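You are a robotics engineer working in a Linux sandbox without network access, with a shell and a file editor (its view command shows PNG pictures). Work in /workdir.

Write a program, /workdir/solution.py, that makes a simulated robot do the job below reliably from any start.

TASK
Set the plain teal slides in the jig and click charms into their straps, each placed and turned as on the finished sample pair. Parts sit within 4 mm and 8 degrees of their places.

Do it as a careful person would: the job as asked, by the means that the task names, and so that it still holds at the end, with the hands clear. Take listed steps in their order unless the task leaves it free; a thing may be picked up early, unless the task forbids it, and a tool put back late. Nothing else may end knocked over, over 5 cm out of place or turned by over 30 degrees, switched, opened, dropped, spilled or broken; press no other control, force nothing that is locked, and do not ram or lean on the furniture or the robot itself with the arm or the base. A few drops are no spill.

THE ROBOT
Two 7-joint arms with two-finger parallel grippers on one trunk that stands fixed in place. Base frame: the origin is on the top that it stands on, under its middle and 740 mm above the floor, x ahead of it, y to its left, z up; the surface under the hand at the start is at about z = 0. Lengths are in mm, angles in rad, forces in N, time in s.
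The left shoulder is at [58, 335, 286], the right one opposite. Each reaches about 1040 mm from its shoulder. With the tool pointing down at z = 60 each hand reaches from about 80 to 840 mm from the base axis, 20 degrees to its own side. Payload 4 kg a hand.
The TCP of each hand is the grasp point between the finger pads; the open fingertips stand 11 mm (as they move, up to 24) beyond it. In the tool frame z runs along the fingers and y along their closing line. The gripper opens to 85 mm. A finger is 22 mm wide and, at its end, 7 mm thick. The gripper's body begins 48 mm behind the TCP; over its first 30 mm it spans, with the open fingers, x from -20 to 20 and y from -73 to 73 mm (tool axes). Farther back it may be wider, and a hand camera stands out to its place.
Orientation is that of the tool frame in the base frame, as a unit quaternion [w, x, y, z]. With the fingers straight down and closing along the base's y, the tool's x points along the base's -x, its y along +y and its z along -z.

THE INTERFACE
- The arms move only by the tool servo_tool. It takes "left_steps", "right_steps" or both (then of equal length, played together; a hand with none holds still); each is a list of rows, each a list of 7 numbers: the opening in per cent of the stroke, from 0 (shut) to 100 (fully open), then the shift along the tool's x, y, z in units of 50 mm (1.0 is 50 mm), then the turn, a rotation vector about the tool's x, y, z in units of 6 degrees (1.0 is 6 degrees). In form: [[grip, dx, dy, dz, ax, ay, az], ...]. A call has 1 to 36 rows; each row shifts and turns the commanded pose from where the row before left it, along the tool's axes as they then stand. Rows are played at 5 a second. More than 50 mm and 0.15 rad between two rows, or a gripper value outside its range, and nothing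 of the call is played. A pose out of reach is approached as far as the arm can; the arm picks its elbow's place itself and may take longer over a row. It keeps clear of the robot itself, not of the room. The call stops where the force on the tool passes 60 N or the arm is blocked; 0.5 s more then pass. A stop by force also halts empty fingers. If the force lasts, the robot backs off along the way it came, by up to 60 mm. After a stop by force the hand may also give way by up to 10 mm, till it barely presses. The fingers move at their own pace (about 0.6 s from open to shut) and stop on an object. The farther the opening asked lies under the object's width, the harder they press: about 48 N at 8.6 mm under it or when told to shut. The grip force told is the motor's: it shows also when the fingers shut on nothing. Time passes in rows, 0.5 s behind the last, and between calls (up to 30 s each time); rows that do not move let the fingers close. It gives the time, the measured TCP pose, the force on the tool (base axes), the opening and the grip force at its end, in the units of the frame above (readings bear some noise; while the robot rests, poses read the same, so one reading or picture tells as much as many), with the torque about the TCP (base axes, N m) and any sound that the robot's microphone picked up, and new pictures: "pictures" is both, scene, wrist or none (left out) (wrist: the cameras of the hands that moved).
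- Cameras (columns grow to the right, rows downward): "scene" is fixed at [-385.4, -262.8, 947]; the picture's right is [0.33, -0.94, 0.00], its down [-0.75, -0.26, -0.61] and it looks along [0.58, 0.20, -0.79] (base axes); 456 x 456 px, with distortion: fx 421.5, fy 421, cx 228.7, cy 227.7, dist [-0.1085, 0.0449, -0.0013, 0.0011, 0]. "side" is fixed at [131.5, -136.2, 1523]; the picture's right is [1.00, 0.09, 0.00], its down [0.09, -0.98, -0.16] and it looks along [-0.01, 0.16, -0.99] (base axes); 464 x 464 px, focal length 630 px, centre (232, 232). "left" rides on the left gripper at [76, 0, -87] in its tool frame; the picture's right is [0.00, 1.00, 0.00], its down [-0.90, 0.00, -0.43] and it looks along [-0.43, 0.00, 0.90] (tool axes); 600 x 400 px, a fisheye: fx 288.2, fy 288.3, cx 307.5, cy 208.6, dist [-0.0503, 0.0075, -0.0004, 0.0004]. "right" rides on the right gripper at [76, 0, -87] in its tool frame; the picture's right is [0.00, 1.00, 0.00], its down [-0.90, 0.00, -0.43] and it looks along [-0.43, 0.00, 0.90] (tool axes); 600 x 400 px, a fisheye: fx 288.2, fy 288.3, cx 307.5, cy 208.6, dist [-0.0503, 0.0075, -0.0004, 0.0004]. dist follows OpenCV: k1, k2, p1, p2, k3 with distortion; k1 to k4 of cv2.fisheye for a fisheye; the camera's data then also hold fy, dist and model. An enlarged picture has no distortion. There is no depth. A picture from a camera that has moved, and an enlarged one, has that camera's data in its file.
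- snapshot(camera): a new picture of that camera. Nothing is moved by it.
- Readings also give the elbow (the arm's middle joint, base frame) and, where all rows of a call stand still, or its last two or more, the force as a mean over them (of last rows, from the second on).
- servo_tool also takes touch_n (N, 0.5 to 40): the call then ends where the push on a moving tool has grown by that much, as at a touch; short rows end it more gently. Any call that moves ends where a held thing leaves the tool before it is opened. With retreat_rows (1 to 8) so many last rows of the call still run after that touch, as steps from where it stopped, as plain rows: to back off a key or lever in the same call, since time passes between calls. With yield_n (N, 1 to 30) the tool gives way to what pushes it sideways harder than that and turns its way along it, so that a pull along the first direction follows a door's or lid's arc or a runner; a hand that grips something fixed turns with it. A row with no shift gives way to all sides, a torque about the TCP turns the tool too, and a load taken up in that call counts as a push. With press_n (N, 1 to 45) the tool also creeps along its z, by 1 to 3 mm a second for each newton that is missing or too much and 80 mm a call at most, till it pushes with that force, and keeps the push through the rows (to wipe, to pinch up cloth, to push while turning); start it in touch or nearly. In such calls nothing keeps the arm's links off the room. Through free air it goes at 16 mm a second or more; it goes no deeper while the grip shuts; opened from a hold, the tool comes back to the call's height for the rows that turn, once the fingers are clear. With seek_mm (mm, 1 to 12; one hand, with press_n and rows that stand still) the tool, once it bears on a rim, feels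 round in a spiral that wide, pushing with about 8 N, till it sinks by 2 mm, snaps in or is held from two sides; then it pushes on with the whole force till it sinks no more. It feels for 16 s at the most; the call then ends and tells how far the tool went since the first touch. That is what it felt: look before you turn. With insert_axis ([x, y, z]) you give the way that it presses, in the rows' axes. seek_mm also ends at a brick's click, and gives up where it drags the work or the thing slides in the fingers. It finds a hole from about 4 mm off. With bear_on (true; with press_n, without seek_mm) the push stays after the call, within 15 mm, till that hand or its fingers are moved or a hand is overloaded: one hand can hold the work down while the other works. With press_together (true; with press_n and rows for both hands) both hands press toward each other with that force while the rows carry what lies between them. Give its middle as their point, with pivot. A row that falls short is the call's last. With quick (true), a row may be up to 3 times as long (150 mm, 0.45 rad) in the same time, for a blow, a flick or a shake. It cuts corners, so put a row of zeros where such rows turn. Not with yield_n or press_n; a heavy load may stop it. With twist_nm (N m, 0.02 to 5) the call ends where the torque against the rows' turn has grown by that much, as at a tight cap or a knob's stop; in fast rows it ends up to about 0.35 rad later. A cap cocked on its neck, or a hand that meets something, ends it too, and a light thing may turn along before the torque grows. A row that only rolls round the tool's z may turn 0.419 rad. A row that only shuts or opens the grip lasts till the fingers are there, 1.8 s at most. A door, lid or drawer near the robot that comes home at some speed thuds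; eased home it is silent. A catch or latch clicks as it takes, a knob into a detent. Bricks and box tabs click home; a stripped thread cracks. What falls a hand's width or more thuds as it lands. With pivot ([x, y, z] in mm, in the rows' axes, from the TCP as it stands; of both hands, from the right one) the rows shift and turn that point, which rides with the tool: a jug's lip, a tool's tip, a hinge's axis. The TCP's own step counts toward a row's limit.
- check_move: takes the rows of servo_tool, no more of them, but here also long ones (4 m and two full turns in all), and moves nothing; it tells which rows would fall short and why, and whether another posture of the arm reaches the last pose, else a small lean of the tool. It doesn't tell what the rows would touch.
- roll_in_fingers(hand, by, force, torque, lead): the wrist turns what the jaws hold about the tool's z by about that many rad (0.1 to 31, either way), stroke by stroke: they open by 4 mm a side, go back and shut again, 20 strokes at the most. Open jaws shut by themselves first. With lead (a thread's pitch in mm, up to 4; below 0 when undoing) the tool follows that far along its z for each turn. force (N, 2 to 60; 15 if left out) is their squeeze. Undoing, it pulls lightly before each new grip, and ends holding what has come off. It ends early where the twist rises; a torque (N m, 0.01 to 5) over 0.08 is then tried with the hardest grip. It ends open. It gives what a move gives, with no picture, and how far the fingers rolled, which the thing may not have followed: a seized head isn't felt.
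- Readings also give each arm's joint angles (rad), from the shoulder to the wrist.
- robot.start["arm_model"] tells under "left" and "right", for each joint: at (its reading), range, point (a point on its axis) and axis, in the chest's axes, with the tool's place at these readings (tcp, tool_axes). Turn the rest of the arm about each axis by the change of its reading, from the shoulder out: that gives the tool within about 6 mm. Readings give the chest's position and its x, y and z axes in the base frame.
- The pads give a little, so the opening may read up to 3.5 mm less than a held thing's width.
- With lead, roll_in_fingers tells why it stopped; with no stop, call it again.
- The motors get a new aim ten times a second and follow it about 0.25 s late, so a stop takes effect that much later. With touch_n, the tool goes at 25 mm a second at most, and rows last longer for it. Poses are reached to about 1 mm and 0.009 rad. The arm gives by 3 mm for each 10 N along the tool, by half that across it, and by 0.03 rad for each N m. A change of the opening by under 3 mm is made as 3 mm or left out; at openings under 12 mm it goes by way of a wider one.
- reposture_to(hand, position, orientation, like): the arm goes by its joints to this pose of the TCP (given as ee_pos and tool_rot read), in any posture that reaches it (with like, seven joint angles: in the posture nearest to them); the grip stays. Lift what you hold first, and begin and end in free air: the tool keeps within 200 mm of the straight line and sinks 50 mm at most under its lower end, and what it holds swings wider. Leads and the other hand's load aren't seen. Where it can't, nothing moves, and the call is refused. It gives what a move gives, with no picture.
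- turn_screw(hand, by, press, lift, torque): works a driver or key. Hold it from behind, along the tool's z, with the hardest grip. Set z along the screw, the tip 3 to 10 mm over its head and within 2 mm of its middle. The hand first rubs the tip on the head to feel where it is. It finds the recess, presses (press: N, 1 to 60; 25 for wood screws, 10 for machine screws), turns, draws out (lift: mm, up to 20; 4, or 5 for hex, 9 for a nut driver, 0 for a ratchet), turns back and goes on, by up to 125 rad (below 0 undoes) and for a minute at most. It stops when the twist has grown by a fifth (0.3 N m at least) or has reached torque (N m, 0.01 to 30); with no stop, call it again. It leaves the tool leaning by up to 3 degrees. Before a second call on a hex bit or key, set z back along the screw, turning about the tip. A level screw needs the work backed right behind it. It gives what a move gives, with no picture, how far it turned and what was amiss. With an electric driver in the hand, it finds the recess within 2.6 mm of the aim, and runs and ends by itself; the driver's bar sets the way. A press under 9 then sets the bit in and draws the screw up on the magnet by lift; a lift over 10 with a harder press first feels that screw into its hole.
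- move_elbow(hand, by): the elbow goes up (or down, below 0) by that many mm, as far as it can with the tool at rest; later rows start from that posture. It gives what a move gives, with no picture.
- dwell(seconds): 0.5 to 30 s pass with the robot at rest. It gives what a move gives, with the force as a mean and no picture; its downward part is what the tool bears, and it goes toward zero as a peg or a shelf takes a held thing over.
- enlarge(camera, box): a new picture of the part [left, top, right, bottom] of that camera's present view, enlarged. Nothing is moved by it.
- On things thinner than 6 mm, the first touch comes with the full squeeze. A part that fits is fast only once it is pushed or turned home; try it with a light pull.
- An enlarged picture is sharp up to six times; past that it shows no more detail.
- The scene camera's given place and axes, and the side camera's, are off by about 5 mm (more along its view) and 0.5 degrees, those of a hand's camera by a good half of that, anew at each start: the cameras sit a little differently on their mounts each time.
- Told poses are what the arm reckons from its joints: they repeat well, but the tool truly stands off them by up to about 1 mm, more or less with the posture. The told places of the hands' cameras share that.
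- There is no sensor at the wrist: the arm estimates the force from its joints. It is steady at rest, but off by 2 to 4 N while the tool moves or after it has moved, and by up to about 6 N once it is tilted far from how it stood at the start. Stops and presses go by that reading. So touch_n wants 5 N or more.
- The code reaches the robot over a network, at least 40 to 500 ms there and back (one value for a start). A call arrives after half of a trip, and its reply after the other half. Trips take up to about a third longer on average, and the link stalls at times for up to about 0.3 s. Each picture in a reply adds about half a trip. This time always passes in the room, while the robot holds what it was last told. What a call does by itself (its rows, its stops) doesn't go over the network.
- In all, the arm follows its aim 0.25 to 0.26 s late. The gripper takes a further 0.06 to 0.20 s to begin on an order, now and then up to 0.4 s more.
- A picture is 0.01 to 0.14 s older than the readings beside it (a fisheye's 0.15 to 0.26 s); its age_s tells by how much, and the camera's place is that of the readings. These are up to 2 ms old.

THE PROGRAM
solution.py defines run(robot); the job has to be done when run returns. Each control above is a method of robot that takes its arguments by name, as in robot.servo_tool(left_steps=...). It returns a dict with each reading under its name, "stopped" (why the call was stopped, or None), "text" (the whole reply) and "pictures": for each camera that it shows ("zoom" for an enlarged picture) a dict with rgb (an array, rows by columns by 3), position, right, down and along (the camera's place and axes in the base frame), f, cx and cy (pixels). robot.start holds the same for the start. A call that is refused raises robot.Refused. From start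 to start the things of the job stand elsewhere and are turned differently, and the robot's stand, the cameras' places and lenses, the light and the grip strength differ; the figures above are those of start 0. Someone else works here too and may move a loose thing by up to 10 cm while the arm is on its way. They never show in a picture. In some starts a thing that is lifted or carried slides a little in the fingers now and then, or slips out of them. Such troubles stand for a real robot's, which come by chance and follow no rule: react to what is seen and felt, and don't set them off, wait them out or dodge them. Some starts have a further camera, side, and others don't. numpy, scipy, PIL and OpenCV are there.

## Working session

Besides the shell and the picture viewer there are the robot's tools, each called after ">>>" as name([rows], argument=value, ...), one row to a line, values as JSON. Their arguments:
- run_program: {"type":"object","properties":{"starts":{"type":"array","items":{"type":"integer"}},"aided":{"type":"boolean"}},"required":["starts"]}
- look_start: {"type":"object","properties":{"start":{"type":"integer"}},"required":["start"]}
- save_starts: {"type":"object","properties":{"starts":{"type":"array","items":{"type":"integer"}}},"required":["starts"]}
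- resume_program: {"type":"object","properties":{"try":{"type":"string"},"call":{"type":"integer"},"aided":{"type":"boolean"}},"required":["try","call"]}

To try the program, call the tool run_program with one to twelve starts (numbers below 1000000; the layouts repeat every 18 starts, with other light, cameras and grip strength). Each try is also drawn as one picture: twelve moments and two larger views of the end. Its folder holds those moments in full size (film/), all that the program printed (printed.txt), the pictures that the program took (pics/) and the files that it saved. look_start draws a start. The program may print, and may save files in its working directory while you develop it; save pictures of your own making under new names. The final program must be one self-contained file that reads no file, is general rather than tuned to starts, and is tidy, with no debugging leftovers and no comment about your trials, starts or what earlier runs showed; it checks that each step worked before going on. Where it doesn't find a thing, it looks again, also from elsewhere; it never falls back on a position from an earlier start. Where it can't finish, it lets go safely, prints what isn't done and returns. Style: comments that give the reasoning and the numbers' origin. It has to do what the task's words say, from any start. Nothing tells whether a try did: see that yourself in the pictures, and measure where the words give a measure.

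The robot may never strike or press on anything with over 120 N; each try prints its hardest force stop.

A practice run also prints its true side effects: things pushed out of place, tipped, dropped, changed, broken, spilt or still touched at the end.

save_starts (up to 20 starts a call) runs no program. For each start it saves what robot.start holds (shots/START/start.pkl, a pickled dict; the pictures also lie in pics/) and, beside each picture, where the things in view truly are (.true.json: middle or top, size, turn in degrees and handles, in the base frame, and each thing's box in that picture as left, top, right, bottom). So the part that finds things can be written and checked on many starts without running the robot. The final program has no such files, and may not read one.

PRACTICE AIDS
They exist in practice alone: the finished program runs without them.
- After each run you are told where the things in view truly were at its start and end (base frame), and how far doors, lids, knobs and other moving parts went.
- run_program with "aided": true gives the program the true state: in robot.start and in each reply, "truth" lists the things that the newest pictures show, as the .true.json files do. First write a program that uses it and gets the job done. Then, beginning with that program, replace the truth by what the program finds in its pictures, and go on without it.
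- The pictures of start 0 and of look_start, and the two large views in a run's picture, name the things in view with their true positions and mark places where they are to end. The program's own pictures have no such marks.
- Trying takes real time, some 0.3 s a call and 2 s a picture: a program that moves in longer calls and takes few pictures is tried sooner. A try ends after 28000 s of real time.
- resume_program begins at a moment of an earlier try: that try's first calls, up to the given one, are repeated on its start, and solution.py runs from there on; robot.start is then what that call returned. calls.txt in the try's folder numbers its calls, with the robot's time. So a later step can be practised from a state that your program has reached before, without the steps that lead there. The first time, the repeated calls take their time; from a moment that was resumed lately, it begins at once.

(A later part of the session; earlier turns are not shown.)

>>> run_program(starts=[123,124,125,126,127,128,129,130,131,132,140,156])

```text
start 123: the program ran to its end; ended at 890 s after 506 calls; force stops 0; side effects: none; picture: runs/044_start123/film.png
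truly, at the start (base frame, mm): plain teal left-foot slide middle [322.0, 397.0, 30.0], turned -50.0 degrees; plain teal right-foot slide middle [205.0, 213.0, 30.0], turned -94.0 degrees; star charm middle [113.0, -45.0, 9.0], turned 145.0 degrees; heart charm middle [240.0, -334.0, 8.0], turned 49.0 degrees; fish charm middle [6.0, -100.0, 7.0], turned 73.0 degrees; flower charm middle [84.0, -100.0, 9.0], turned -50.0 degrees; flower charm middle [84.0, 58.0, 9.0], turned 151.0 degrees; star charm middle [63.0, -247.0, 9.0], turned -37.0 degrees; heart charm middle [226.0, -308.0, 11.0], turned 175.0 degrees; fish charm middle [444.0, -201.0, 7.0], turned 78.0 degrees; sample sign middle [534.0, -225.0, 46.0], turned -90.0 degrees; cloud charm middle [365.0, -236.0, 15.0], turned -150.0 degrees; finished left-foot sample middle [525.0, 48.0, 38.0], turned -90.0 degrees; leaf charm middle [315.0, -185.0, 15.0], turned -75.0 degrees; finished right-foot sample middle [525.0, -58.0, 38.0], turned -90.0 degrees; charm rack middle [265.0, -210.0, 7.0], turned -90.0 degrees
truly, at the end (base frame, mm): plain teal left-foot slide middle [260.0, 48.0, 39.0], turned -90.0 degrees; plain teal right-foot slide middle [260.0, -57.0, 39.0], turned -90.0 degrees; star charm middle [310.0, -73.0, 70.0], turned 126.0 degrees; heart charm middle [274.0, -42.0, 70.0], turned -90.0 degrees; fish charm middle [274.0, 64.0, 70.0], turned -91.0 degrees; flower charm middle [274.0, 34.0, 70.0], turned -30.0 degrees; flower charm middle [310.0, -42.0, 70.0], turned 90.0 degrees; star charm middle [310.0, 63.0, 70.0], turned -164.0 degrees; heart charm middle [310.0, 34.0, 70.0], turned -91.0 degrees; fish charm middle [274.0, -72.0, 70.0], turned -91.0 degrees
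nd.
 413   727 inspect left [500.2 211.7   0. ] 170
 419   734 charm fish [516. 250.  10.] 0.68 [512.6 251.8   9.6] [ 0. -0. -1.]
 419   734 plan: handover to left slide
 419   734 take fish charm left 0.09 lean 45.0 width 6.0
 424   745 refit fish charm [ 1.8  0.3 -0.4] [0.5 0.5 0.9] 0.86 93 [0 0]
 427   751 shut 0.43 5.9 34.6
 430   760 take fish charm right 1.83 lean 68.0 width 14.2
 439   778 refit fish charm [-0.3 -0.2 -1.4] [-0.4 -0.7 -0.7] 0.97 150 [0 0]
 442   784 shut 0.68 14.0 36.7
 450   801 refit fish charm [ 0.6 -0.4 -0.3] [-1.1 -0.8 -4.1] 0.81 120 [0 0]
 451   801 refit left slide [ 1.6 -0.8  0. ] [ 0.   0.  -0.1] 1.0 23 [0 0]
 453   806 insert short 2.27 [-0.1 -0.8  4.8] [0. 0. 0.]
 456   810 refit fish charm [0.3 0.2 0.2] [ 0.2 -0.3 -0.3] 0.99 159 [0 0]
 456   810 offset 1.5 0.5
 461   819 press 20 [ 0.6  1.  -1.3] [-2.6 -5.9 19.8] 0
 462   821   > servo_tool None ['heard: snap']
 462   821 press 28 [ 0.   0.7 -2.3] [-4.1 -7.1 28.2] 1
 467   828 inspect right [258.8 -57.   37. ] 135
 467   828 refit right slide [ 0.9  0.2 -0. ] [ 0.  -0.   0.1] 0.93 470 [0 0]
 467   828 refit Jig [ 0.9  1.7 -0. ] [-0.  -0.  -0.1] 0.96 344 [0 0]
 467   828 misfit right slide [0.4 0.6 0. ] -0.13 abs [259.8 -56.8   9. ] [260.2  -4.5  -0. ]
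 471   832 inspect right [260.5  47.6  37. ] 135
 471   832 refit left slide [ 0.5  0.6 -0. ] [-0.   0.   0.8] 0.93 469 [0 0]
 471   832 refit Jig [-0.2 -0.4 -0. ] [ 0. -0.  0.] 0.94 367 [0 0]
 471   832 misfit left slide [1.8 0.1 0. ] 1.36 abs [261.1  48.3   9. ] [260.   -4.9  -0. ]
 471   832 take left slide right -0.07 lean 0.0 width 70
 476   840 refit left slide [ 1.8  0.1 -1.5] [ 0.1 -0.4  0.2] 0.77 380 [ 1.4 -2.4]
 485   858 shut 0.6 67.2 36.8
 492   869 inspect right [259.2  48.1  37. ] 135
 492   869 refit left slide [ 0.1  0.9 -0. ] [-0.  -0.  -0.1] 0.91 470 [0 0]
 492   869 refit Jig [-0.1 -0.1 -0. ] [ 0. -0.  0.] 0.96 359 [0 0]
 492   869 misfit left slide [0.2 1.  0. ] -0.14 abs [259.3  49.1   9. ] [259.9  -4.9  -0. ]
 498   875 strap [94.4 98.6 96.3 99.1] fish charm heart charm star charm flower charm
 498   875 check heart [[0.1 0.2]]
 498   875 check flower [[0.1 0.2]]
 498   875 check star [[0.3 0. ]]
 498   875 check fish [[0.2 0.7]]
 504   883 strap [96.7 97.9 98.9 98.4] flower charm fish charm heart charm star charm
 504   883 check heart [[0.3 0.5]]
 504   883 check flower [[0.  0.1]]
 504   883 check star [[0.2 1.5]]
 504   883 check fish [[0.3 0.9]]
Both slides are finished.
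 506   889 real 784 cpu 58

start 124: the program ran to its end; ended at 741 s after 538 calls; force stops 0; side effects: none; picture: runs/044_start124/film.png
truly, at the start (base frame, mm): plain teal left-foot slide middle [361.0, 299.0, 30.0], turned 76.0 degrees; plain teal right-foot slide middle [271.0, 132.0, 30.0], turned -69.0 degrees; star charm middle [347.0, -408.0, 9.0], turned 131.0 degrees; heart charm middle [55.0, -197.0, 8.0], turned -139.0 degrees; fish charm middle [431.0, 102.0, 7.0], turned -84.0 degrees; flower charm middle [167.0, -16.0, 9.0], turned -78.0 degrees; flower charm middle [117.0, -118.0, 9.0], turned -74.0 degrees; star charm middle [438.0, -181.0, 9.0], turned -128.0 degrees; heart charm middle [487.0, -244.0, 11.0], turned 156.0 degrees; fish charm middle [416.0, -358.0, 7.0], turned 159.0 degrees; cloud charm middle [415.0, -286.0, 15.0], turned -150.0 degrees; sample sign middle [584.0, -275.0, 46.0], turned -90.0 degrees; leaf charm middle [365.0, -235.0, 15.0], turned -75.0 degrees; charm rack middle [315.0, -260.0, 7.0], turned -90.0 degrees; finished right-foot sample middle [575.0, -108.0, 38.0], turned -90.0 degrees; finished left-foot sample middle [575.0, -2.0, 38.0], turned -90.0 degrees
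truly, at the end (base frame, mm): plain teal left-foot slide middle [310.0, -3.0, 39.0], turned -90.0 degrees; plain teal right-foot slide middle [310.0, -107.0, 39.0], turned -90.0 degrees; star charm middle [361.0, 12.0, 70.0], turned -162.0 degrees; heart charm middle [323.0, -93.0, 70.0], turned -89.0 degrees; fish charm middle [324.0, -122.0, 70.0], turned -90.0 degrees; flower charm middle [325.0, -17.0, 70.0], turned -32.0 degrees; flower charm middle [360.0, -92.0, 70.0], turned -29.0 degrees; star charm middle [360.0, -123.0, 70.0], turned -161.0 degrees; heart charm middle [360.0, -17.0, 70.0], turned -90.0 degrees; fish charm middle [325.0, 13.0, 70.0], turned -91.0 degrees
6   636 shut 0.51 14.1 40.1
 463   647 refit fish charm [-0.3 -0.1 -0.4] [ 0.4  0.9 -2.1] 0.85 102 [0 0]
 464   647 refit left slide [ 0.5  0.9 -0. ] [-0.  0.  0.] 1.0 26 [0 0]
 466   650 insert short 0.89 [-0.6  0.3  1.8] [0. 0. 0.]
 469   654 refit fish charm [ 0.5 -0.4 -0. ] [-0.1 -0.3 -0.7] 0.97 149 [0 0]
 469   654 offset 1.3 0.8
 474   660 press 20 [ 0.8 -0.7 -1.3] [-2.7  2.9 19.8] 0
 475   662   > servo_tool None ['heard: snap']
 475   662 press 28 [ 0.6 -0.3 -2.1] [-3.4  4.  27. ] 1
 480   667 inspect left [312.2  -3.7  37. ] 135
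 480   667 refit left slide [ 0.3 -0.5 -0. ] [-0.  -0.  -0.2] 0.94 467 [0 0]
 480   667 refit Jig [-0.  -0.9 -0. ] [-0.  -0.  -0.2] 0.94 309 [0 0]
 480   667 misfit left slide [ 2.6 -2.2 -0. ] -0.07 abs [312.5  -4.2   9. ] [310.8 -55.   -0. ]
 480   667 take left slide left -0.07 lean 0.0 width 70
 485   674 refit left slide [ 3.2 -0.  -1.9] [-0.1 -0.6 -0.1] 0.95 383 [0 0]
 494   688 shut 0.5 67.5 40.1
 501   697 inspect left [309.9  -2.   37. ] 135
 501   697 refit left slide [-0.5 -0.  -0. ] [ 0.  -0.  -0.3] 0.93 470 [0 0]
 501   697 refit Jig [-1.3 -0.1 -0. ] [ 0.  -0.  -0.1] 0.98 327 [0 0]
 501   697 misfit left slide [ 0.7  0.1 -0. ] -0.24 abs [309.4  -2.    9. ] [309.5 -55.1  -0. ]
 504   699 inspect left [ 311.6 -106.6   37. ] 135
 504   699 refit right slide [ 0.5 -1.2 -0. ] [ 0.   0.  -0.5] 0.9 470 [0 0]
 504   699 refit Jig [ 1.  -0.1 -0. ] [-0.  -0.   0.1] 0.93 372 [0 0]
 504   699 misfit right slide [2.2 0.4 0. ] -1.63 abs [ 312.1 -107.8    9. ] [310.5 -55.2  -0. ]
 504   699 take right slide left -0.06 lean 0.0 width 70
 508   704 refit right slide [ 3.7  0.2 -2.9] [ 0.3 -0.7 -0. ] 0.95 383 [0 0]
 517   718 shut 0.64 67.5 39.5
 524   726 inspect left [ 309.9 -108.2   37. ] 135
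 524   726 refit right slide [-0.5  1.  -0. ] [0.  0.  0.2] 0.96 470 [0 0]
 524   726 refit Jig [ 0.1  0.8 -0. ] [ 0.   0.  -0.1] 0.85 358 [0 0]
 524   726 misfit right slide [-0.5  0.2  0. ] 0.37 abs [ 309.4 -107.2    9. ] [310.6 -54.4  -0. ]
 530   730 strap [95.3 96.7 98.4 95.7] fish charm heart charm star charm flower charm
 530   730 check heart [[0.9 1.1]]
 530   730 check flower [[0.8 0.3]]
 530   730 check star [[0.5 0.5]]
 530   730 check fish [[0.6 0.4]]
 536   736 strap [92.7 95.  94.5 95.3] flower charm fish charm heart charm star charm
 536   736 check heart [[1.  0.3]]
 536   736 check flower [[0.5 2. ]]
 536   736 check star [[0.9 0.2]]
 536   736 check fish [[0.6 0.4]]
Both slides are finished.
 538   741 real 736 cpu 56

start 125: the program ran to its end; ended at 736 s after 516 calls; force stops 0; side effects: none; picture: runs/044_start125/film.png
truly, at the start (base frame, mm): plain teal left-foot slide middle [307.0, 412.0, 30.0], turned 163.0 degrees; plain teal right-foot slide middle [334.0, 201.0, 30.0], turned -74.0 degrees; star charm middle [463.0, -325.0, 9.0], turned 137.0 degrees; heart charm middle [299.0, -347.0, 8.0], turned -45.0 degrees; fish charm middle [341.0, -278.0, 7.0], turned -28.0 degrees; flower charm middle [138.0, -34.0, 9.0], turned 142.0 degrees; flower charm middle [442.0, -119.0, 7.0], turned 34.0 degrees; star charm middle [307.0, -138.0, 11.0], turned 81.0 degrees; heart charm middle [254.0, -268.0, 14.0], turned 101.0 degrees; fish charm middle [493.0, -189.0, 7.0], turned -160.0 degrees; cloud charm middle [415.0, -236.0, 15.0], turned -150.0 degrees; finished left-foot sample middle [575.0, 48.0, 38.0], turned -90.0 degrees; sample sign middle [584.0, -225.0, 46.0], turned -90.0 degrees; leaf charm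 middle [365.0, -185.0, 15.0], turned -75.0 degrees; finished right-foot sample middle [575.0, -58.0, 38.0], turned -90.0 degrees; charm rack middle [315.0, -210.0, 7.0], turned -90.0 degrees
truly, at the end (base frame, mm): plain teal left-foot slide middle [310.0, 47.0, 39.0], turned -91.0 degrees; plain teal right-foot slide middle [311.0, -59.0, 39.0], turned -90.0 degrees; star charm middle [361.0, 61.0, 70.0], turned -163.0 degrees; heart charm middle [324.0, -44.0, 70.0], turned -90.0 degrees; fish charm middle [325.0, -74.0, 70.0], turned -89.0 degrees; flower charm middle [324.0, 32.0, 70.0], turned 149.0 degrees; flower charm middle [361.0, -44.0, 70.0], turned 90.0 degrees; star charm middle [361.0, -75.0, 70.0], turned -162.0 degrees; heart charm middle [360.0, 32.0, 70.0], turned -90.0 degrees; fish charm middle [325.0, 62.0, 70.0], turned -92.0 degrees
 610 refit fish charm [-0.8  0.1  0.1] [-0.2 -0.1 -0.8] 0.99 157 [0 0]
 427   610 offset 1.5 0.8
 432   617   > servo_tool None ['heard: snap']
 432   617 press 20 [ 0.2 -0.4 -2.3] [-2.1  3.7 19. ] 1
 433   619 ===== the fish charm on the right slide
 433   619 plan: relocate
 433   619 take fish charm left 1.38 lean 0.0 width 24.9
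 437   625 refit fish charm [ 1.1 -0.5 -0.5] [ 0.1 -0.7  0. ] 0.9 155 [0 0]
 440   630 shut 0.48 24.8 48.6
 450   646 inspect left [499.9 209.1   0. ] 170
 456   651 charm fish [502. 204.  10.] 0.95 [497.9 208.    7.6] [ 0.7 -0.7 -0. ]
 456   651 plan: handover to right slide
 456   651 take fish charm left 0.95 lean 1.0 width 6.0
 460   657 refit fish charm [-0.  -0.2 -0.4] [ 0.3 -1.2  0.3] 0.93 177 [0 0]
 463   662 shut 0.86 6.1 47.1
 467   668 take fish charm right 1.85 lean 45.0 width 14.2
 472   678 refit fish charm [-1.2  0.  -0.8] [ 0.4  1.1 -0.4] 0.97 150 [0 0]
 475   684 shut 0.23 14.1 48.5
 482   694 refit fish charm [ 0.4  0.5 -1. ] [-0.6 -0.4 -5.5] 0.97 106 [0 0]
 483   694 refit right slide [ 0.4  0.2 -0. ] [0. 0. 0.] 1.0 26 [0 0]
 485   698 insert short 2.43 [-1.1 -2.   6. ] [0. 0. 0.]
 488   701 refit fish charm [-0.4 -0.8  0.7] [ 1.6 -0.1 -0. ] 0.98 157 [0 0]
 488   701 offset 2.1 1.6
 493   708 press 20 [ 0.4  0.5 -2. ] [-3.2 -3.5 21.8] 0
 494   710   > servo_tool None ['heard: snap']
 494   710 press 28 [ 0.3  0.2 -3.1] [-4.4 -4.6 27.5] 1
 499   716 inspect right [309.8  47.   37. ] 135
 499   716 refit left slide [-0.7  0.1 -0. ] [-0.   0.   0.8] 0.91 468 [0 0]
 499   716 refit Jig [ 0.5 -0.4 -0. ] [-0. -0. -0.] 0.79 402 [ 1.4 -2.4]
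 499   716 misfit left slide [ 0.2 -0.3  0. ] -0.3 abs [309.1  47.1   9. ] [309.8  -5.6  -0. ]
 502   719 inspect right [309.2 -57.5  37. ] 135
 502   719 refit right slide [ 0.5 -1.1 -0. ] [ 0.  -0.  -0.7] 0.9 467 [0 0]
 502   719 refit Jig [-0.   1.2 -0. ] [ 0.  -0.  -0.1] 0.95 325 [0 0]
 502   719 misfit right slide [ 0.8 -1.2  0. ] 0.04 abs [309.7 -58.6   9. ] [309.7  -4.4  -0. ]
 508   724 strap [100.   98.5  99.1  94.1] fish charm heart charm star charm flower charm
 508   724 check heart [[0.2 0.4]]
 508   724 check flower [[0.1 0.5]]
 508   724 check star [[0.2 0. ]]
 508   724 check fish [[0.4 0.5]]
 514   731 strap [91.4 97.1 94.8 99. ] flower charm fish charm heart charm star charm
 514   731 check heart [[0.3 0.8]]
 514   731 check flower [[0.2 1. ]]
 514   731 check star [[0.5 0.7]]
 514   731 check fish [[0.2 1.5]]
Both slides are finished.
 516   736 real 701 cpu 50

start 126: the program ran to its end; ended at 1009 s after 651 calls; force stops 0; side effects: none; picture: runs/044_start126/film.png
truly, at the start (base frame, mm): plain teal left-foot slide middle [387.0, 458.0, 30.0], turned 146.0 degrees; plain teal right-foot slide middle [234.0, 222.0, 30.0], turned -100.0 degrees; star charm middle [66.0, -211.0, 9.0], turned -134.0 degrees; heart charm middle [290.0, -289.0, 8.0], turned -41.0 degrees; fish charm middle [163.0, -286.0, 7.0], turned -37.0 degrees; flower charm middle [457.0, -95.0, 9.0], turned 46.0 degrees; flower charm middle [351.0, -90.0, 9.0], turned -42.0 degrees; star charm middle [247.0, -239.0, 9.0], turned -37.0 degrees; heart charm middle [155.0, -52.0, 11.0], turned -153.0 degrees; fish charm middle [190.0, -91.0, 7.0], turned -72.0 degrees; cloud charm middle [415.0, -186.0, 15.0], turned -150.0 degrees; sample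 sign middle [584.0, -175.0, 46.0], turned -90.0 degrees; leaf charm middle [365.0, -135.0, 15.0], turned -75.0 degrees; charm rack middle [315.0, -160.0, 7.0], turned -90.0 degrees; finished left-foot sample middle [575.0, 98.0, 38.0], turned -90.0 degrees; sandal strap middle [485.0, -520.0, 35.0], turned -95.0 degrees
truly, at the end (base frame, mm): plain teal left-foot slide middle [310.0, 98.0, 39.0], turned -90.0 degrees; plain teal right-foot slide middle [309.0, -7.0, 39.0], turned -90.0 degrees; star charm middle [360.0, -22.0, 70.0], turned -89.0 degrees; heart charm middle [360.0, 83.0, 70.0], turned -89.0 degrees; fish charm middle [324.0, 113.0, 70.0], turned -90.0 degrees; flower charm middle [324.0, 83.0, 70.0], turned 90.0 degrees; flower charm middle [359.0, 7.0, 70.0], turned -90.0 degrees; star charm middle [359.0, 114.0, 70.0], turned 54.0 degrees; heart charm middle [322.0, 7.0, 70.0], turned -88.0 degrees; fish charm middle [323.0, -22.0, 70.0], turned -91.0 degrees
7 422 [ 1.4 -2.4]
 571   892 refit Jig [-0.  -0.2 -0. ] [-0.  -0.  -0.1] 0.96 327 [0 0]
 571   892 misfit right slide [-0.9  0.3  0. ] -0.39 abs [308.5  -7.2   9. ] [310.6  45.5  -0. ]
 571   892 plan: handover to right slide
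 571   892 take fish charm left 0.93 lean 0.0 width 6.0
 575   899 refit fish charm [-0.1 -0.1 -0.2] [ 1.  -0.6 -0.4] 0.91 95 [0 0]
 578   904 shut 1.14 5.9 33.2
 582   911 take fish charm right 1.9 lean 45.0 width 14.2
 586   918 refit fish charm [-0.4 -0.4 -0.1] [-0.4 -0.3  0.5] 0.99 150 [0 0]
 589   924 shut 1.89 13.9 34.5
 597   938 refit fish charm [ 0.3 -0.2  0.2] [-0.5 -0.1 -1.8] 0.96 107 [0 0]
 598   938 refit right slide [-0.5 -0.8 -0. ] [ 0. -0. -0.] 1.0 26 [0 0]
 600   942 insert short 1.07 [2.1 0.7 5. ] [0. 0. 0.]
 603   945 refit fish charm [0.3 0.5 0.2] [ 0.4 -0.1 -0.2] 0.99 157 [0 0]
 603   945 offset 1.5 0.5
 608   952   > servo_tool None ['heard: snap']
 608   952 press 20 [ 0.2  0.9 -2.4] [-2.9 -3.4 21.4] 1
 613   958 inspect right [311.   96.3  37. ] 135
 613   958 refit left slide [-0.1 -1.3 -0. ] [-0.  -0.  -0.3] 0.91 469 [0 0]
 613   958 refit Jig [-0.1 -1.3  0. ] [ 0.  -0.   0.1] 0.96 336 [0 0]
 613   958 misfit left slide [ 1.3 -2.2  0. ] -0.34 abs [310.9  95.1   9. ] [310.4  44.3  -0. ]
 613   958 take left slide right -0.07 lean 0.0 width 70
 618   966 refit left slide [ 3.   0.2 -1.3] [-0.3 -0.7 -0. ] 0.92 384 [0 0]
 627   981 shut 0.41 67.7 35.2
 634   990 inspect right [309.6  97.3  37. ] 135
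 634   990 refit left slide [-0.2 -0.3  0. ] [-0.   0.   0.4] 0.91 469 [0 0]
 634   990 refit Jig [ 0.  -0.5 -0. ] [-0.  0.  0.] 0.95 352 [0 0]
 634   990 misfit left slide [-0.2  0.1  0. ] 0.33 abs [309.4  96.9   9. ] [310.5  43.8  -0. ]
 637   993 inspect right [308.   -7.9  37. ] 135
 637   993 refit right slide [ 0.2  0.2 -0. ] [ 0.   0.  -0.1] 0.82 470 [0 0]
 637   993 refit Jig [-0.2  0.6 -0. ] [-0. -0. -0.] 0.95 354 [0 0]
 637   993 misfit right slide [-1.2  0.9  0. ] -0.57 abs [308.3  -7.7   9. ] [310.2  44.3  -0. ]
 643   997 strap [88.1 85.7 87.2 89.7] fish charm heart charm star charm flower charm
 643   997 check heart [[0.5 2.1]]
 643   997 check flower [[0.5 0.6]]
 643   997 check star [[1.1 1.1]]
 643   997 check fish [[0.6 0.7]]
 649  1004 strap [93.8 94.  98.5 98.9] flower charm fish charm heart charm star charm
 649  1004 check heart [[0.8 0.2]]
 649  1004 check flower [[0.6 0. ]]
 649  1004 check star [[0.4 0.1]]
 649  1004 check fish [[0.3 0.1]]
Both slides are finished.
 651  1009 real 936 cpu 63

start 127: the program ran to its end; ended at 800 s after 518 calls; force stops 0; side effects: none; picture: runs/044_start127/film.png
truly, at the start (base frame, mm): plain teal left-foot slide middle [450.0, 600.0, 30.0], turned -92.0 degrees; plain teal right-foot slide middle [312.0, 437.0, 30.0], turned 74.0 degrees; star charm middle [145.0, -2.0, 9.0], turned 122.0 degrees; heart charm middle [50.0, 192.0, 8.0], turned -43.0 degrees; fish charm middle [503.0, 38.0, 7.0], turned -136.0 degrees; flower charm middle [24.0, 83.0, 9.0], turned 157.0 degrees; flower charm middle [230.0, 115.0, 8.0], turned 127.0 degrees; star charm middle [375.0, -111.0, 9.0], turned 142.0 degrees; heart charm middle [157.0, 311.0, 8.0], turned 8.0 degrees; fish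 charm middle [334.0, -59.0, 7.0], turned -150.0 degrees; cloud charm middle [415.0, 14.0, 15.0], turned -150.0 degrees; leaf charm middle [365.0, 65.0, 15.0], turned -75.0 degrees; sample sign middle [584.0, 25.0, 46.0], turned -90.0 degrees; finished right-foot sample middle [575.0, 192.0, 38.0], turned -90.0 degrees; charm rack middle [315.0, 40.0, 7.0], turned -90.0 degrees; finished left-foot sample middle [575.0, 298.0, 38.0], turned -90.0 degrees
truly, at the end (base frame, mm): plain teal left-foot slide middle [312.0, 297.0, 39.0], turned -90.0 degrees; plain teal right-foot slide middle [311.0, 193.0, 39.0], turned -91.0 degrees; star charm middle [362.0, 311.0, 70.0], turned -162.0 degrees; heart charm middle [325.0, 208.0, 70.0], turned -92.0 degrees; fish charm middle [325.0, 178.0, 70.0], turned -91.0 degrees; flower charm middle [361.0, 207.0, 70.0], turned 150.0 degrees; flower charm middle [326.0, 282.0, 70.0], turned -31.0 degrees; star charm middle [360.0, 177.0, 70.0], turned 126.0 degrees; heart charm middle [361.0, 282.0, 70.0], turned -89.0 degrees; fish charm middle [326.0, 312.0, 70.0], turned -91.0 degrees
charm [ 0.5 -0.3  0.1] [-0.4 -0.3 -3. ] 0.96 110 [0 0]
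 431   658 refit right slide [ 0.5 -1.2 -0. ] [ 0.  0. -0.] 1.0 23 [0 0]
 433   662 insert short 2.0 [-0.7 -1.8  5.3] [0. 0. 0.]
 436   666 refit fish charm [-0.4  0.6  0.5] [ 1.7 -0.1  0.1] 0.97 157 [0 0]
 436   666 offset 1.8 1.7
 441   673 press 20 [ 0.4  0.5 -1.6] [-2.5 -6.9 20.4] 0
 442   675   > servo_tool None ['heard: snap']
 442   675 press 28 [-0.   0.4 -2.7] [ -5.1 -10.1  28.7] 1
 443   677 ===== the fish charm on the left slide
 443   677 plan: handover to left slide
 443   677 take fish charm left 0.9 lean 1.0 width 6.0
 450   690 refit fish charm [-0.2 -0.4 -0.4] [ 0.4 -0.6  0.6] 0.95 96 [0 0]
 453   695 shut 0.61 6.0 42.8
 457   706 take fish charm right 1.64 lean 45.0 width 14.2
 462   716 refit fish charm [ 2.9 -1.3  0.5] [-0.5  1.  -0.2] 0.96 157 [1.4 2.4]
 465   721 shut 0.76 13.7 44.5
 476   745 refit fish charm [ 0.4 -0.2 -0.5] [-0.2 -0.9 -2.9] 0.88 110 [0 0]
 477   745 refit left slide [ 0.7 -0.9 -0. ] [ 0.   0.  -0.1] 1.0 26 [0 0]
 479   749 insert short 2.2 [-0.6 -0.7  4. ] [0. 0. 0.]
 482   752 refit fish charm [0.4 0.2 0.4] [ 0.7 -0.  -0.3] 0.96 158 [0 0]
 482   752 offset 1.6 0.7
 487   760 press 20 [ 0.8  0.3 -1.5] [-2.1 -7.3 19.6] 0
 488   761   > servo_tool None ['heard: snap']
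 488   761 press 28 [ 0.7  0.5 -2.5] [-4.4 -9.6 28. ] 1
 495   774 inspect left [310.5 295.3  37. ] 135
 495   774 refit left slide [ 1.7  1.7 -0. ] [-0.  -0.   0.5] 0.91 470 [0 0]
 495   774 refit Jig [ 1.4  0.3 -0. ] [ 0.  -0.   0.1] 0.8 353 [0 0]
 495   774 misfit left slide [ 1.7 -0.8 -0. ] -0.07 abs [312.2 297.    9. ] [311.1 244.8  -0. ]
 498   777 inspect left [309.7 192.1  37. ] 135
 498   777 refit right slide [ 0.8  0.9 -0. ] [ 0.   0.  -0.6] 0.9 470 [0 0]
 498   777 refit Jig [ 0. -0. -0.] [ 0. -0.  0.] 0.89 352 [0 0]
 498   777 misfit right slide [0.3 1.2 0. ] -1.24 abs [310.5 193.    9. ] [311.2 244.8  -0. ]
 504   782 strap [67.8 71.2 74.1 65.9] fish charm heart charm star charm flower charm
 510   789 strap [86.4 93.8 97.  94.1] fish charm heart charm star charm flower charm
 510   789 check heart [[0.3 0.7]]
 510   789 check flower [[0.4 1.1]]
 510   789 check star [[0.3 0.9]]
 510   789 check fish [[0.4 0.5]]
 516   795 strap [92.  91.8 86.9 86.6] flower charm fish charm heart charm star charm
 516   795 check heart [[0.3 0.5]]
 516   795 check flower [[0.5 0.6]]
 516   795 check star [[0.5 0.1]]
 516   795 check fish [[0.6 0.7]]
Both slides are finished.
 518   800 real 751 cpu 57

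start 128: the program ran to its end; ended at 684 s after 419 calls; force stops 0; side effects: none; picture: runs/044_start128/film.png
truly, at the start (base frame, mm): plain teal left-foot slide middle [217.0, 525.0, 30.0], turned -46.0 degrees; plain teal right-foot slide middle [259.0, 328.0, 30.0], turned -107.0 degrees; star charm middle [151.0, 130.0, 9.0], turned 128.0 degrees; heart charm middle [269.0, 15.0, 9.0], turned -1.0 degrees; fish charm middle [378.0, 7.0, 11.0], turned -12.0 degrees; flower charm middle [429.0, 8.0, 9.0], turned 124.0 degrees; flower charm middle [84.0, -42.0, 9.0], turned -9.0 degrees; star charm middle [339.0, -211.0, 9.0], turned -50.0 degrees; heart charm middle [189.0, -139.0, 11.0], turned 3.0 degrees; fish charm middle [359.0, -149.0, 7.0], turned 145.0 degrees; leaf charm middle [365.0, -35.0, 15.0], turned -75.0 degrees; cloud charm middle [415.0, -86.0, 15.0], turned -150.0 degrees; charm rack middle [315.0, -60.0, 7.0], turned -90.0 degrees; sample sign middle [584.0, -75.0, 46.0], turned -90.0 degrees; finished right-foot sample middle [575.0, 92.0, 38.0], turned -90.0 degrees; finished left-foot sample middle [575.0, 198.0, 38.0], turned -90.0 degrees
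truly, at the end (base frame, mm): plain teal left-foot slide middle [309.0, 198.0, 39.0], turned -90.0 degrees; plain teal right-foot slide middle [310.0, 93.0, 39.0], turned -90.0 degrees; star charm middle [359.0, 213.0, 70.0], turned 126.0 degrees; heart charm middle [324.0, 107.0, 70.0], turned -91.0 degrees; fish charm middle [324.0, 78.0, 70.0], turned -91.0 degrees; flower charm middle [360.0, 107.0, 70.0], turned -150.0 degrees; flower charm middle [324.0, 184.0, 70.0], turned 30.0 degrees; star charm middle [360.0, 78.0, 70.0], turned -19.0 degrees; heart charm middle [359.0, 184.0, 70.0], turned -89.0 degrees; fish charm middle [324.0, 213.0, 70.0], turned -90.0 degrees
 6.0 29.5
 331   530 take fish charm right 1.96 lean 67.0 width 14.2
 335   539 refit fish charm [ 0.4 -0.5 -1.1] [ 8.   0.9 -0.1] 0.93 150 [0 0]
 338   544 shut 0.37 14.0 31.8
 346   562 refit fish charm [ 0.5  0.4 -0.8] [-0.6 -0.6 -1.2] 0.96 110 [0 0]
 347   562 refit right slide [ 0.3 -0.3 -0. ] [ 0.  0. -0.] 1.0 23 [0 0]
 349   566 insert short 2.04 [ 2.8 -0.9  1.4] [0. 0. 0.]
 352   569 refit fish charm [0.1 0.6 0.3] [ 1.5 -0.1 -0.6] 0.97 150 [0 0]
 352   569 offset 1.7 1.6
 357   577   > servo_tool None ['heard: snap']
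 357   577 press 20 [ 0.7  0.4 -1.8] [-0.2 -5.  20.6] 1
 358   579 ===== the fish charm on the left slide
 358   579 plan: handover to left slide
 358   579 take fish charm left 0.89 lean 2.0 width 6.0
 364   591 refit fish charm [-0.7  0.6 -0.3] [-1.2  1.   0.4] 0.96 95 [0 0]
 367   597 shut 0.85 6.0 30.1
 370   606 take fish charm right 1.94 lean 45.0 width 14.2
 375   617 refit fish charm [ 0.5 -0.2  0.7] [-0.   0.3  1. ] 0.97 150 [0 0]
 378   623 shut 1.0 14.0 31.6
 386   640 refit fish charm [ 0.1 -0.2  0.1] [-0.9 -0.5 -1.7] 0.96 108 [0 0]
 387   640 refit left slide [ 0.1  0.4 -0. ] [-0.  0.  0.] 1.0 26 [0 0]
 389   645 insert short 1.1 [ 0.1 -0.4  1.9] [0. 0. 0.]
 392   648 refit fish charm [-0.4  0.2  0.1] [ 0.3 -0.1 -0.3] 0.99 150 [0 0]
 392   648 offset 1.4 0.4
 397   656   > servo_tool None ['heard: snap']
 397   656 press 20 [-0.1  0.2 -1.8] [-1.8 -5.5 19.6] 1
 402   662 inspect right [308.6 197.   37. ] 135
 402   662 refit left slide [ 0.2  0.8 -0. ] [ 0.  -0.   0.4] 0.87 468 [0 0]
 402   662 refit Jig [-0.3 -1.1 -0. ] [-0.   0.   0.1] 0.84 388 [0 0]
 402   662 misfit left slide [-0.6  0.7  0. ] 0.08 abs [308.8 197.7   9. ] [310.2 144.   -0. ]
 405   665 inspect right [309.2  91.8  37. ] 135
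 405   665 refit right slide [ 0.1  0.5 -0. ] [ 0.   0.  -0.1] 0.9 467 [0 0]
 405   665 refit Jig [-0.1  0.6 -0. ] [ 0.   0.  -0.2] 0.93 342 [0 0]
 405   665 misfit right slide [0.1 0.6 0. ] -0.54 abs [309.4  92.2   9. ] [310.2 144.6  -0. ]
 411   670 strap [96.4 94.1 97.1 96.9] fish charm heart charm star charm flower charm
 411   670 check heart [[0.3 0.2]]
 411   670 check flower [[0.3 0.1]]
 411   670 check star [[0.4 0.1]]
 411   670 check fish [[0.3 0.6]]
 417   677 strap [86.5 88.1 94.9 94.7] flower charm fish charm heart charm star charm
 417   677 check heart [[0.6 1.1]]
 417   677 check flower [[0.7 0.3]]
 417   677 check star [[0.4 0.8]]
 417   677 check fish [[0.7 0.7]]
Both slides are finished.
 419   683 real 631 cpu 49

start 129: the program ran to its end; ended at 820 s after 529 calls; force stops 0; side effects: none; picture: runs/044_start129/film.png
truly, at the start (base frame, mm): plain teal left-foot slide middle [345.0, 476.0, 30.0], turned -168.0 degrees; plain teal right-foot slide middle [325.0, 211.0, 30.0], turned 82.0 degrees; star charm middle [139.0, -255.0, 9.0], turned 39.0 degrees; heart charm middle [141.0, 4.0, 8.0], turned -39.0 degrees; fish charm middle [268.0, -88.0, 7.0], turned 31.0 degrees; flower charm middle [462.0, -244.0, 9.0], turned 136.0 degrees; flower charm middle [243.0, -253.0, 9.0], turned -118.0 degrees; star charm middle [412.0, -92.0, 10.0], turned -1.0 degrees; heart charm middle [475.0, -121.0, 11.0], turned 50.0 degrees; fish charm middle [87.0, -207.0, 7.0], turned 126.0 degrees; cloud charm middle [415.0, -186.0, 15.0], turned -150.0 degrees; sample sign middle [584.0, -175.0, 46.0], turned -90.0 degrees; leaf charm middle [365.0, -135.0, 15.0], turned -75.0 degrees; charm rack middle [315.0, -160.0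, 7.0], turned -90.0 degrees; sandal strap middle [485.0, -520.0, 35.0], turned -95.0 degrees; left-foot massage sole middle [315.0, -445.0, 15.0], turned -92.0 degrees
truly, at the end (base frame, mm): plain teal left-foot slide middle [309.0, 97.0, 39.0], turned -90.0 degrees; plain teal right-foot slide middle [309.0, -7.0, 39.0], turned -90.0 degrees; star charm middle [360.0, 113.0, 70.0], turned -18.0 degrees; heart charm middle [359.0, 83.0, 70.0], turned -90.0 degrees; fish charm middle [324.0, -22.0, 70.0], turned -91.0 degrees; flower charm middle [324.0, 83.0, 70.0], turned -150.0 degrees; flower charm middle [360.0, 7.0, 70.0], turned -89.0 degrees; star charm middle [361.0, -23.0, 70.0], turned -90.0 degrees; heart charm middle [323.0, 7.0, 70.0], turned -90.0 degrees; fish charm middle [324.0, 113.0, 70.0], turned -90.0 degrees
 fish charm [ 0.5  0.1 -0.2] [ 0.   0.5 -0.1] 0.86 172 [0 0]
 417   657 shut 1.44 23.9 47.9
 428   675 inspect left [500.5 269.6   0. ] 170
 434   680 charm fish [504. 270.  10.] 0.0
 437   685 inspect left [400 300   0] 200
 440   688 inspect left [690 300   0] 200
 443   692 inspect left [400   0   0] 200
 446   696 inspect left [690   0   0] 200
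 450   704 inspect left [400 600   0] 200
 453   707 inspect left [690 600   0] 200
 456   712 inspect left [110 300   0] 200
 459   717 inspect left [110   0   0] 200
 462   722 inspect left [110 600   0] 200
 468   728 charm fish [506. 270.  10.] 0.94 [500.1 272.5   7.5] [ 1.  -0.2  0. ]
 468   728 plan: handover to right slide
 468   728 take fish charm left 0.93 lean 1.0 width 6.0
 472   734 refit fish charm [ 1.2 -0.6 -0.6] [ 1.2  0.7 -0.2] 0.87 178 [0 0]
 475   740 shut 0.5 5.9 45.7
 479   750 take fish charm right 1.9 lean 45.0 width 14.2
 484   761 refit fish charm [-0.5  0.1  0.1] [-1.5  1.1 -0.4] 0.97 150 [0 0]
 487   766 shut 0.34 14.0 47.8
 495   779 refit fish charm [ 1.2 -0.2 -0.1] [-0.5  0.4 -3.9] 0.92 111 [0 0]
 496   779 refit right slide [ 0.8  0.  -0. ] [0. 0. 0.] 1.0 26 [0 0]
 498   783 insert short 1.67 [1.  0.9 3.3] [0. 0. 0.]
 501   786 refit fish charm [-0.1  1.2  0.4] [ 1.6 -0.2 -0.3] 0.97 149 [0 0]
 501   786 offset 2.0 1.7
 506   793   > servo_tool None ['heard: snap']
 506   793 press 20 [ 0.6 -0.1 -2.9] [-2.1 -2.9 20.4] 1
 511   799 inspect right [308.5  97.   37. ] 135
 511   799 refit left slide [-0.2  0.8  0. ] [-0.  -0.   0.1] 0.87 469 [0 0]
 511   799 refit Jig [-1.3 -1.7  0. ] [0.  0.  0.1] 0.88 379 [0 0]
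 511   799 misfit left slide [-0.2 -0.7  0. ] 0.17 abs [308.3  97.8   9. ] [309.5  45.5  -0. ]
 515   803 inspect right [308.6  -8.2  37. ] 135
 515   803 refit right slide [ 0.1  1.  -0. ] [ 0.  -0.   0.1] 0.93 470 [0 0]
 515   803 refit Jig [0.2 0.7 0. ] [ 0.   0.  -0.2] 0.98 329 [0 0]
 515   803 misfit right slide [-0.1 -0.3  0. ] -0.17 abs [308.7  -7.2   9. ] [309.6  46.2   0. ]
 521   808 strap [84.6 90.3 89.3 82.4] fish charm heart charm star charm flower charm
 521   808 check heart [[0.6 0.3]]
 521   808 check flower [[1.  0.3]]
 521   808 check star [[0.8 0.1]]
 521   808 check fish [[0.6 1.2]]
 527   814 strap [96.  95.3 93.6 96.2] flower charm fish charm heart charm star charm
 527   814 check heart [[0.9 0.3]]
 527   814 check flower [[0.8 0.3]]
 527   814 check star [[0.7 0.1]]
 527   814 check fish [[0.9 0.7]]
Both slides are finished.
 529   820 real 789 cpu 58

start 130: the program ran to its end; ended at 726 s after 449 calls; force stops 0; side effects: none; picture: runs/044_start130/film.png
truly, at the start (base frame, mm): plain teal left-foot slide middle [461.0, 411.0, 30.0], turned -121.0 degrees; plain teal right-foot slide middle [342.0, 249.0, 30.0], turned -87.0 degrees; star charm middle [37.0, -163.0, 9.0], turned -153.0 degrees; heart charm middle [479.0, -201.0, 8.0], turned 158.0 degrees; fish charm middle [444.0, -31.0, 7.0], turned 164.0 degrees; flower charm middle [333.0, -301.0, 9.0], turned -40.0 degrees; flower charm middle [512.0, -118.0, 9.0], turned -178.0 degrees; star charm middle [462.0, -112.0, 9.0], turned 152.0 degrees; heart charm middle [183.0, 204.0, 11.0], turned 80.0 degrees; fish charm middle [395.0, -290.0, 7.0], turned 178.0 degrees; cloud charm middle [415.0, -186.0, 15.0], turned -150.0 degrees; leaf charm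 middle [365.0, -135.0, 15.0], turned -75.0 degrees; sample sign middle [584.0, -175.0, 46.0], turned -90.0 degrees; charm rack middle [315.0, -160.0, 7.0], turned -90.0 degrees; finished right-foot sample middle [575.0, -8.0, 38.0], turned -90.0 degrees; finished left-foot sample middle [575.0, 98.0, 38.0], turned -90.0 degrees
truly, at the end (base frame, mm): plain teal left-foot slide middle [310.0, 96.0, 39.0], turned -90.0 degrees; plain teal right-foot slide middle [310.0, -9.0, 39.0], turned -91.0 degrees; star charm middle [362.0, 112.0, 70.0], turned -90.0 degrees; heart charm middle [360.0, 82.0, 70.0], turned -91.0 degrees; fish charm middle [324.0, -24.0, 70.0], turned -90.0 degrees; flower charm middle [360.0, 5.0, 70.0], turned -32.0 degrees; flower charm middle [325.0, 82.0, 70.0], turned -151.0 degrees; star charm middle [360.0, -25.0, 70.0], turned -162.0 degrees; heart charm middle [323.0, 5.0, 70.0], turned -90.0 degrees; fish charm middle [325.0, 112.0, 70.0], turned -92.0 degrees
 0]
 359   587 insert short 0.97 [-0.3  1.2  3.9] [0. 0. 0.]
 362   591 refit fish charm [0.3 0.4 0.2] [ 0.4 -0.2 -2.1] 0.99 152 [0 0]
 362   591 offset 1.4 2.1
 367   599   > servo_tool None ['heard: snap']
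 367   599 press 20 [-0.8  0.2 -2.5] [-2.9  2.6 21. ] 1
 368   601 ===== the fish charm on the right slide
 368   601 plan: relocate
 368   601 take fish charm left 0.24 lean 0.0 width 21.1
 372   607 refit fish charm [ 0.7 -0.  -0.6] [-0.7  0.4  0.3] 0.96 158 [0 0]
 375   613 shut 0.56 17.1 40.7
 385   629 inspect left [499.6 270.4   0. ] 170
 391   636 charm fish [496. 274.  10.] 0.93 [498.8 271.7   7.6] [-0.8  0.6  0. ]
 391   636 plan: handover to right slide
 391   636 take fish charm left 0.94 lean 1.0 width 6.0
 395   642 refit fish charm [-0.2  0.1 -0.1] [-1.3 -0.2  0.6] 0.95 95 [0 0]
 398   648 shut 0.78 5.9 38.7
 401   654 take fish charm right 1.83 lean 45.0 width 14.2
 405   663 refit fish charm [ 0.6 -1.6  0. ] [ 0.4  0.8 -0.7] 0.98 150 [0 0]
 408   669 shut 1.35 14.0 41.1
 415   680 refit fish charm [ 0.9 -0.3  0.1] [-0.4  0.4 -4.7] 0.95 121 [0 0]
 416   680 refit right slide [ 0.4 -1.3  0. ] [ 0.  0. -0.] 1.0 26 [0 0]
 418   685 insert short 1.58 [-0.1  1.6  4.8] [0. 0. 0.]
 421   688 refit fish charm [-0.8  0.6  0.4] [ 1.4 -0.1  0.3] 0.97 158 [0 0]
 421   688 offset 1.9 1.5
 426   696   > servo_tool None ['heard: snap']
 426   696 press 20 [-0.5 -0.1 -2.9] [-3.6 -4.4 19.6] 1
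 431   703 inspect right [310.1  96.   37. ] 135
 431   703 refit left slide [-0.2 -0.3 -0. ] [-0.  0. -0.] 0.91 470 [0 0]
 431   703 refit Jig [-0.2 -0.5 -0. ] [ 0.  0. -0.] 0.86 377 [0 0]
 431   703 misfit left slide [ 0.3 -1.5  0. ] 0.13 abs [309.9  95.7   9. ] [310.3  44.2  -0. ]
 435   708 inspect right [309.4 -10.5  37. ] 135
 435   708 refit right slide [ 0.3  0.6 -0. ] [-0.  -0.  -0.5] 0.91 470 [0 0]
 435   708 refit Jig [ 0.3  0.6 -0. ] [-0.  -0.  -0.1] 0.99 316 [0 0]
 435   708 misfit right slide [-0.1 -1.7  0. ] -0.46 abs [309.7  -9.9   9. ] [310.6  44.8  -0. ]
 441   713 strap [94.4 96.8 96.3 98.4] fish charm heart charm star charm flower charm
 441   713 check heart [[0.3 0.2]]
 441   713 check flower [[0.2 0.6]]
 441   713 check star [[0.5 0.7]]
 441   713 check fish [[0.6 0.6]]
 447   720 strap [97.6 95.6 94.8 97.1] flower charm fish charm heart charm star charm
 447   720 check heart [[0.9 0.4]]
 447   720 check flower [[0.7 0.7]]
 447   720 check star [[0.7 0.3]]
 447   720 check fish [[0.6 2.3]]
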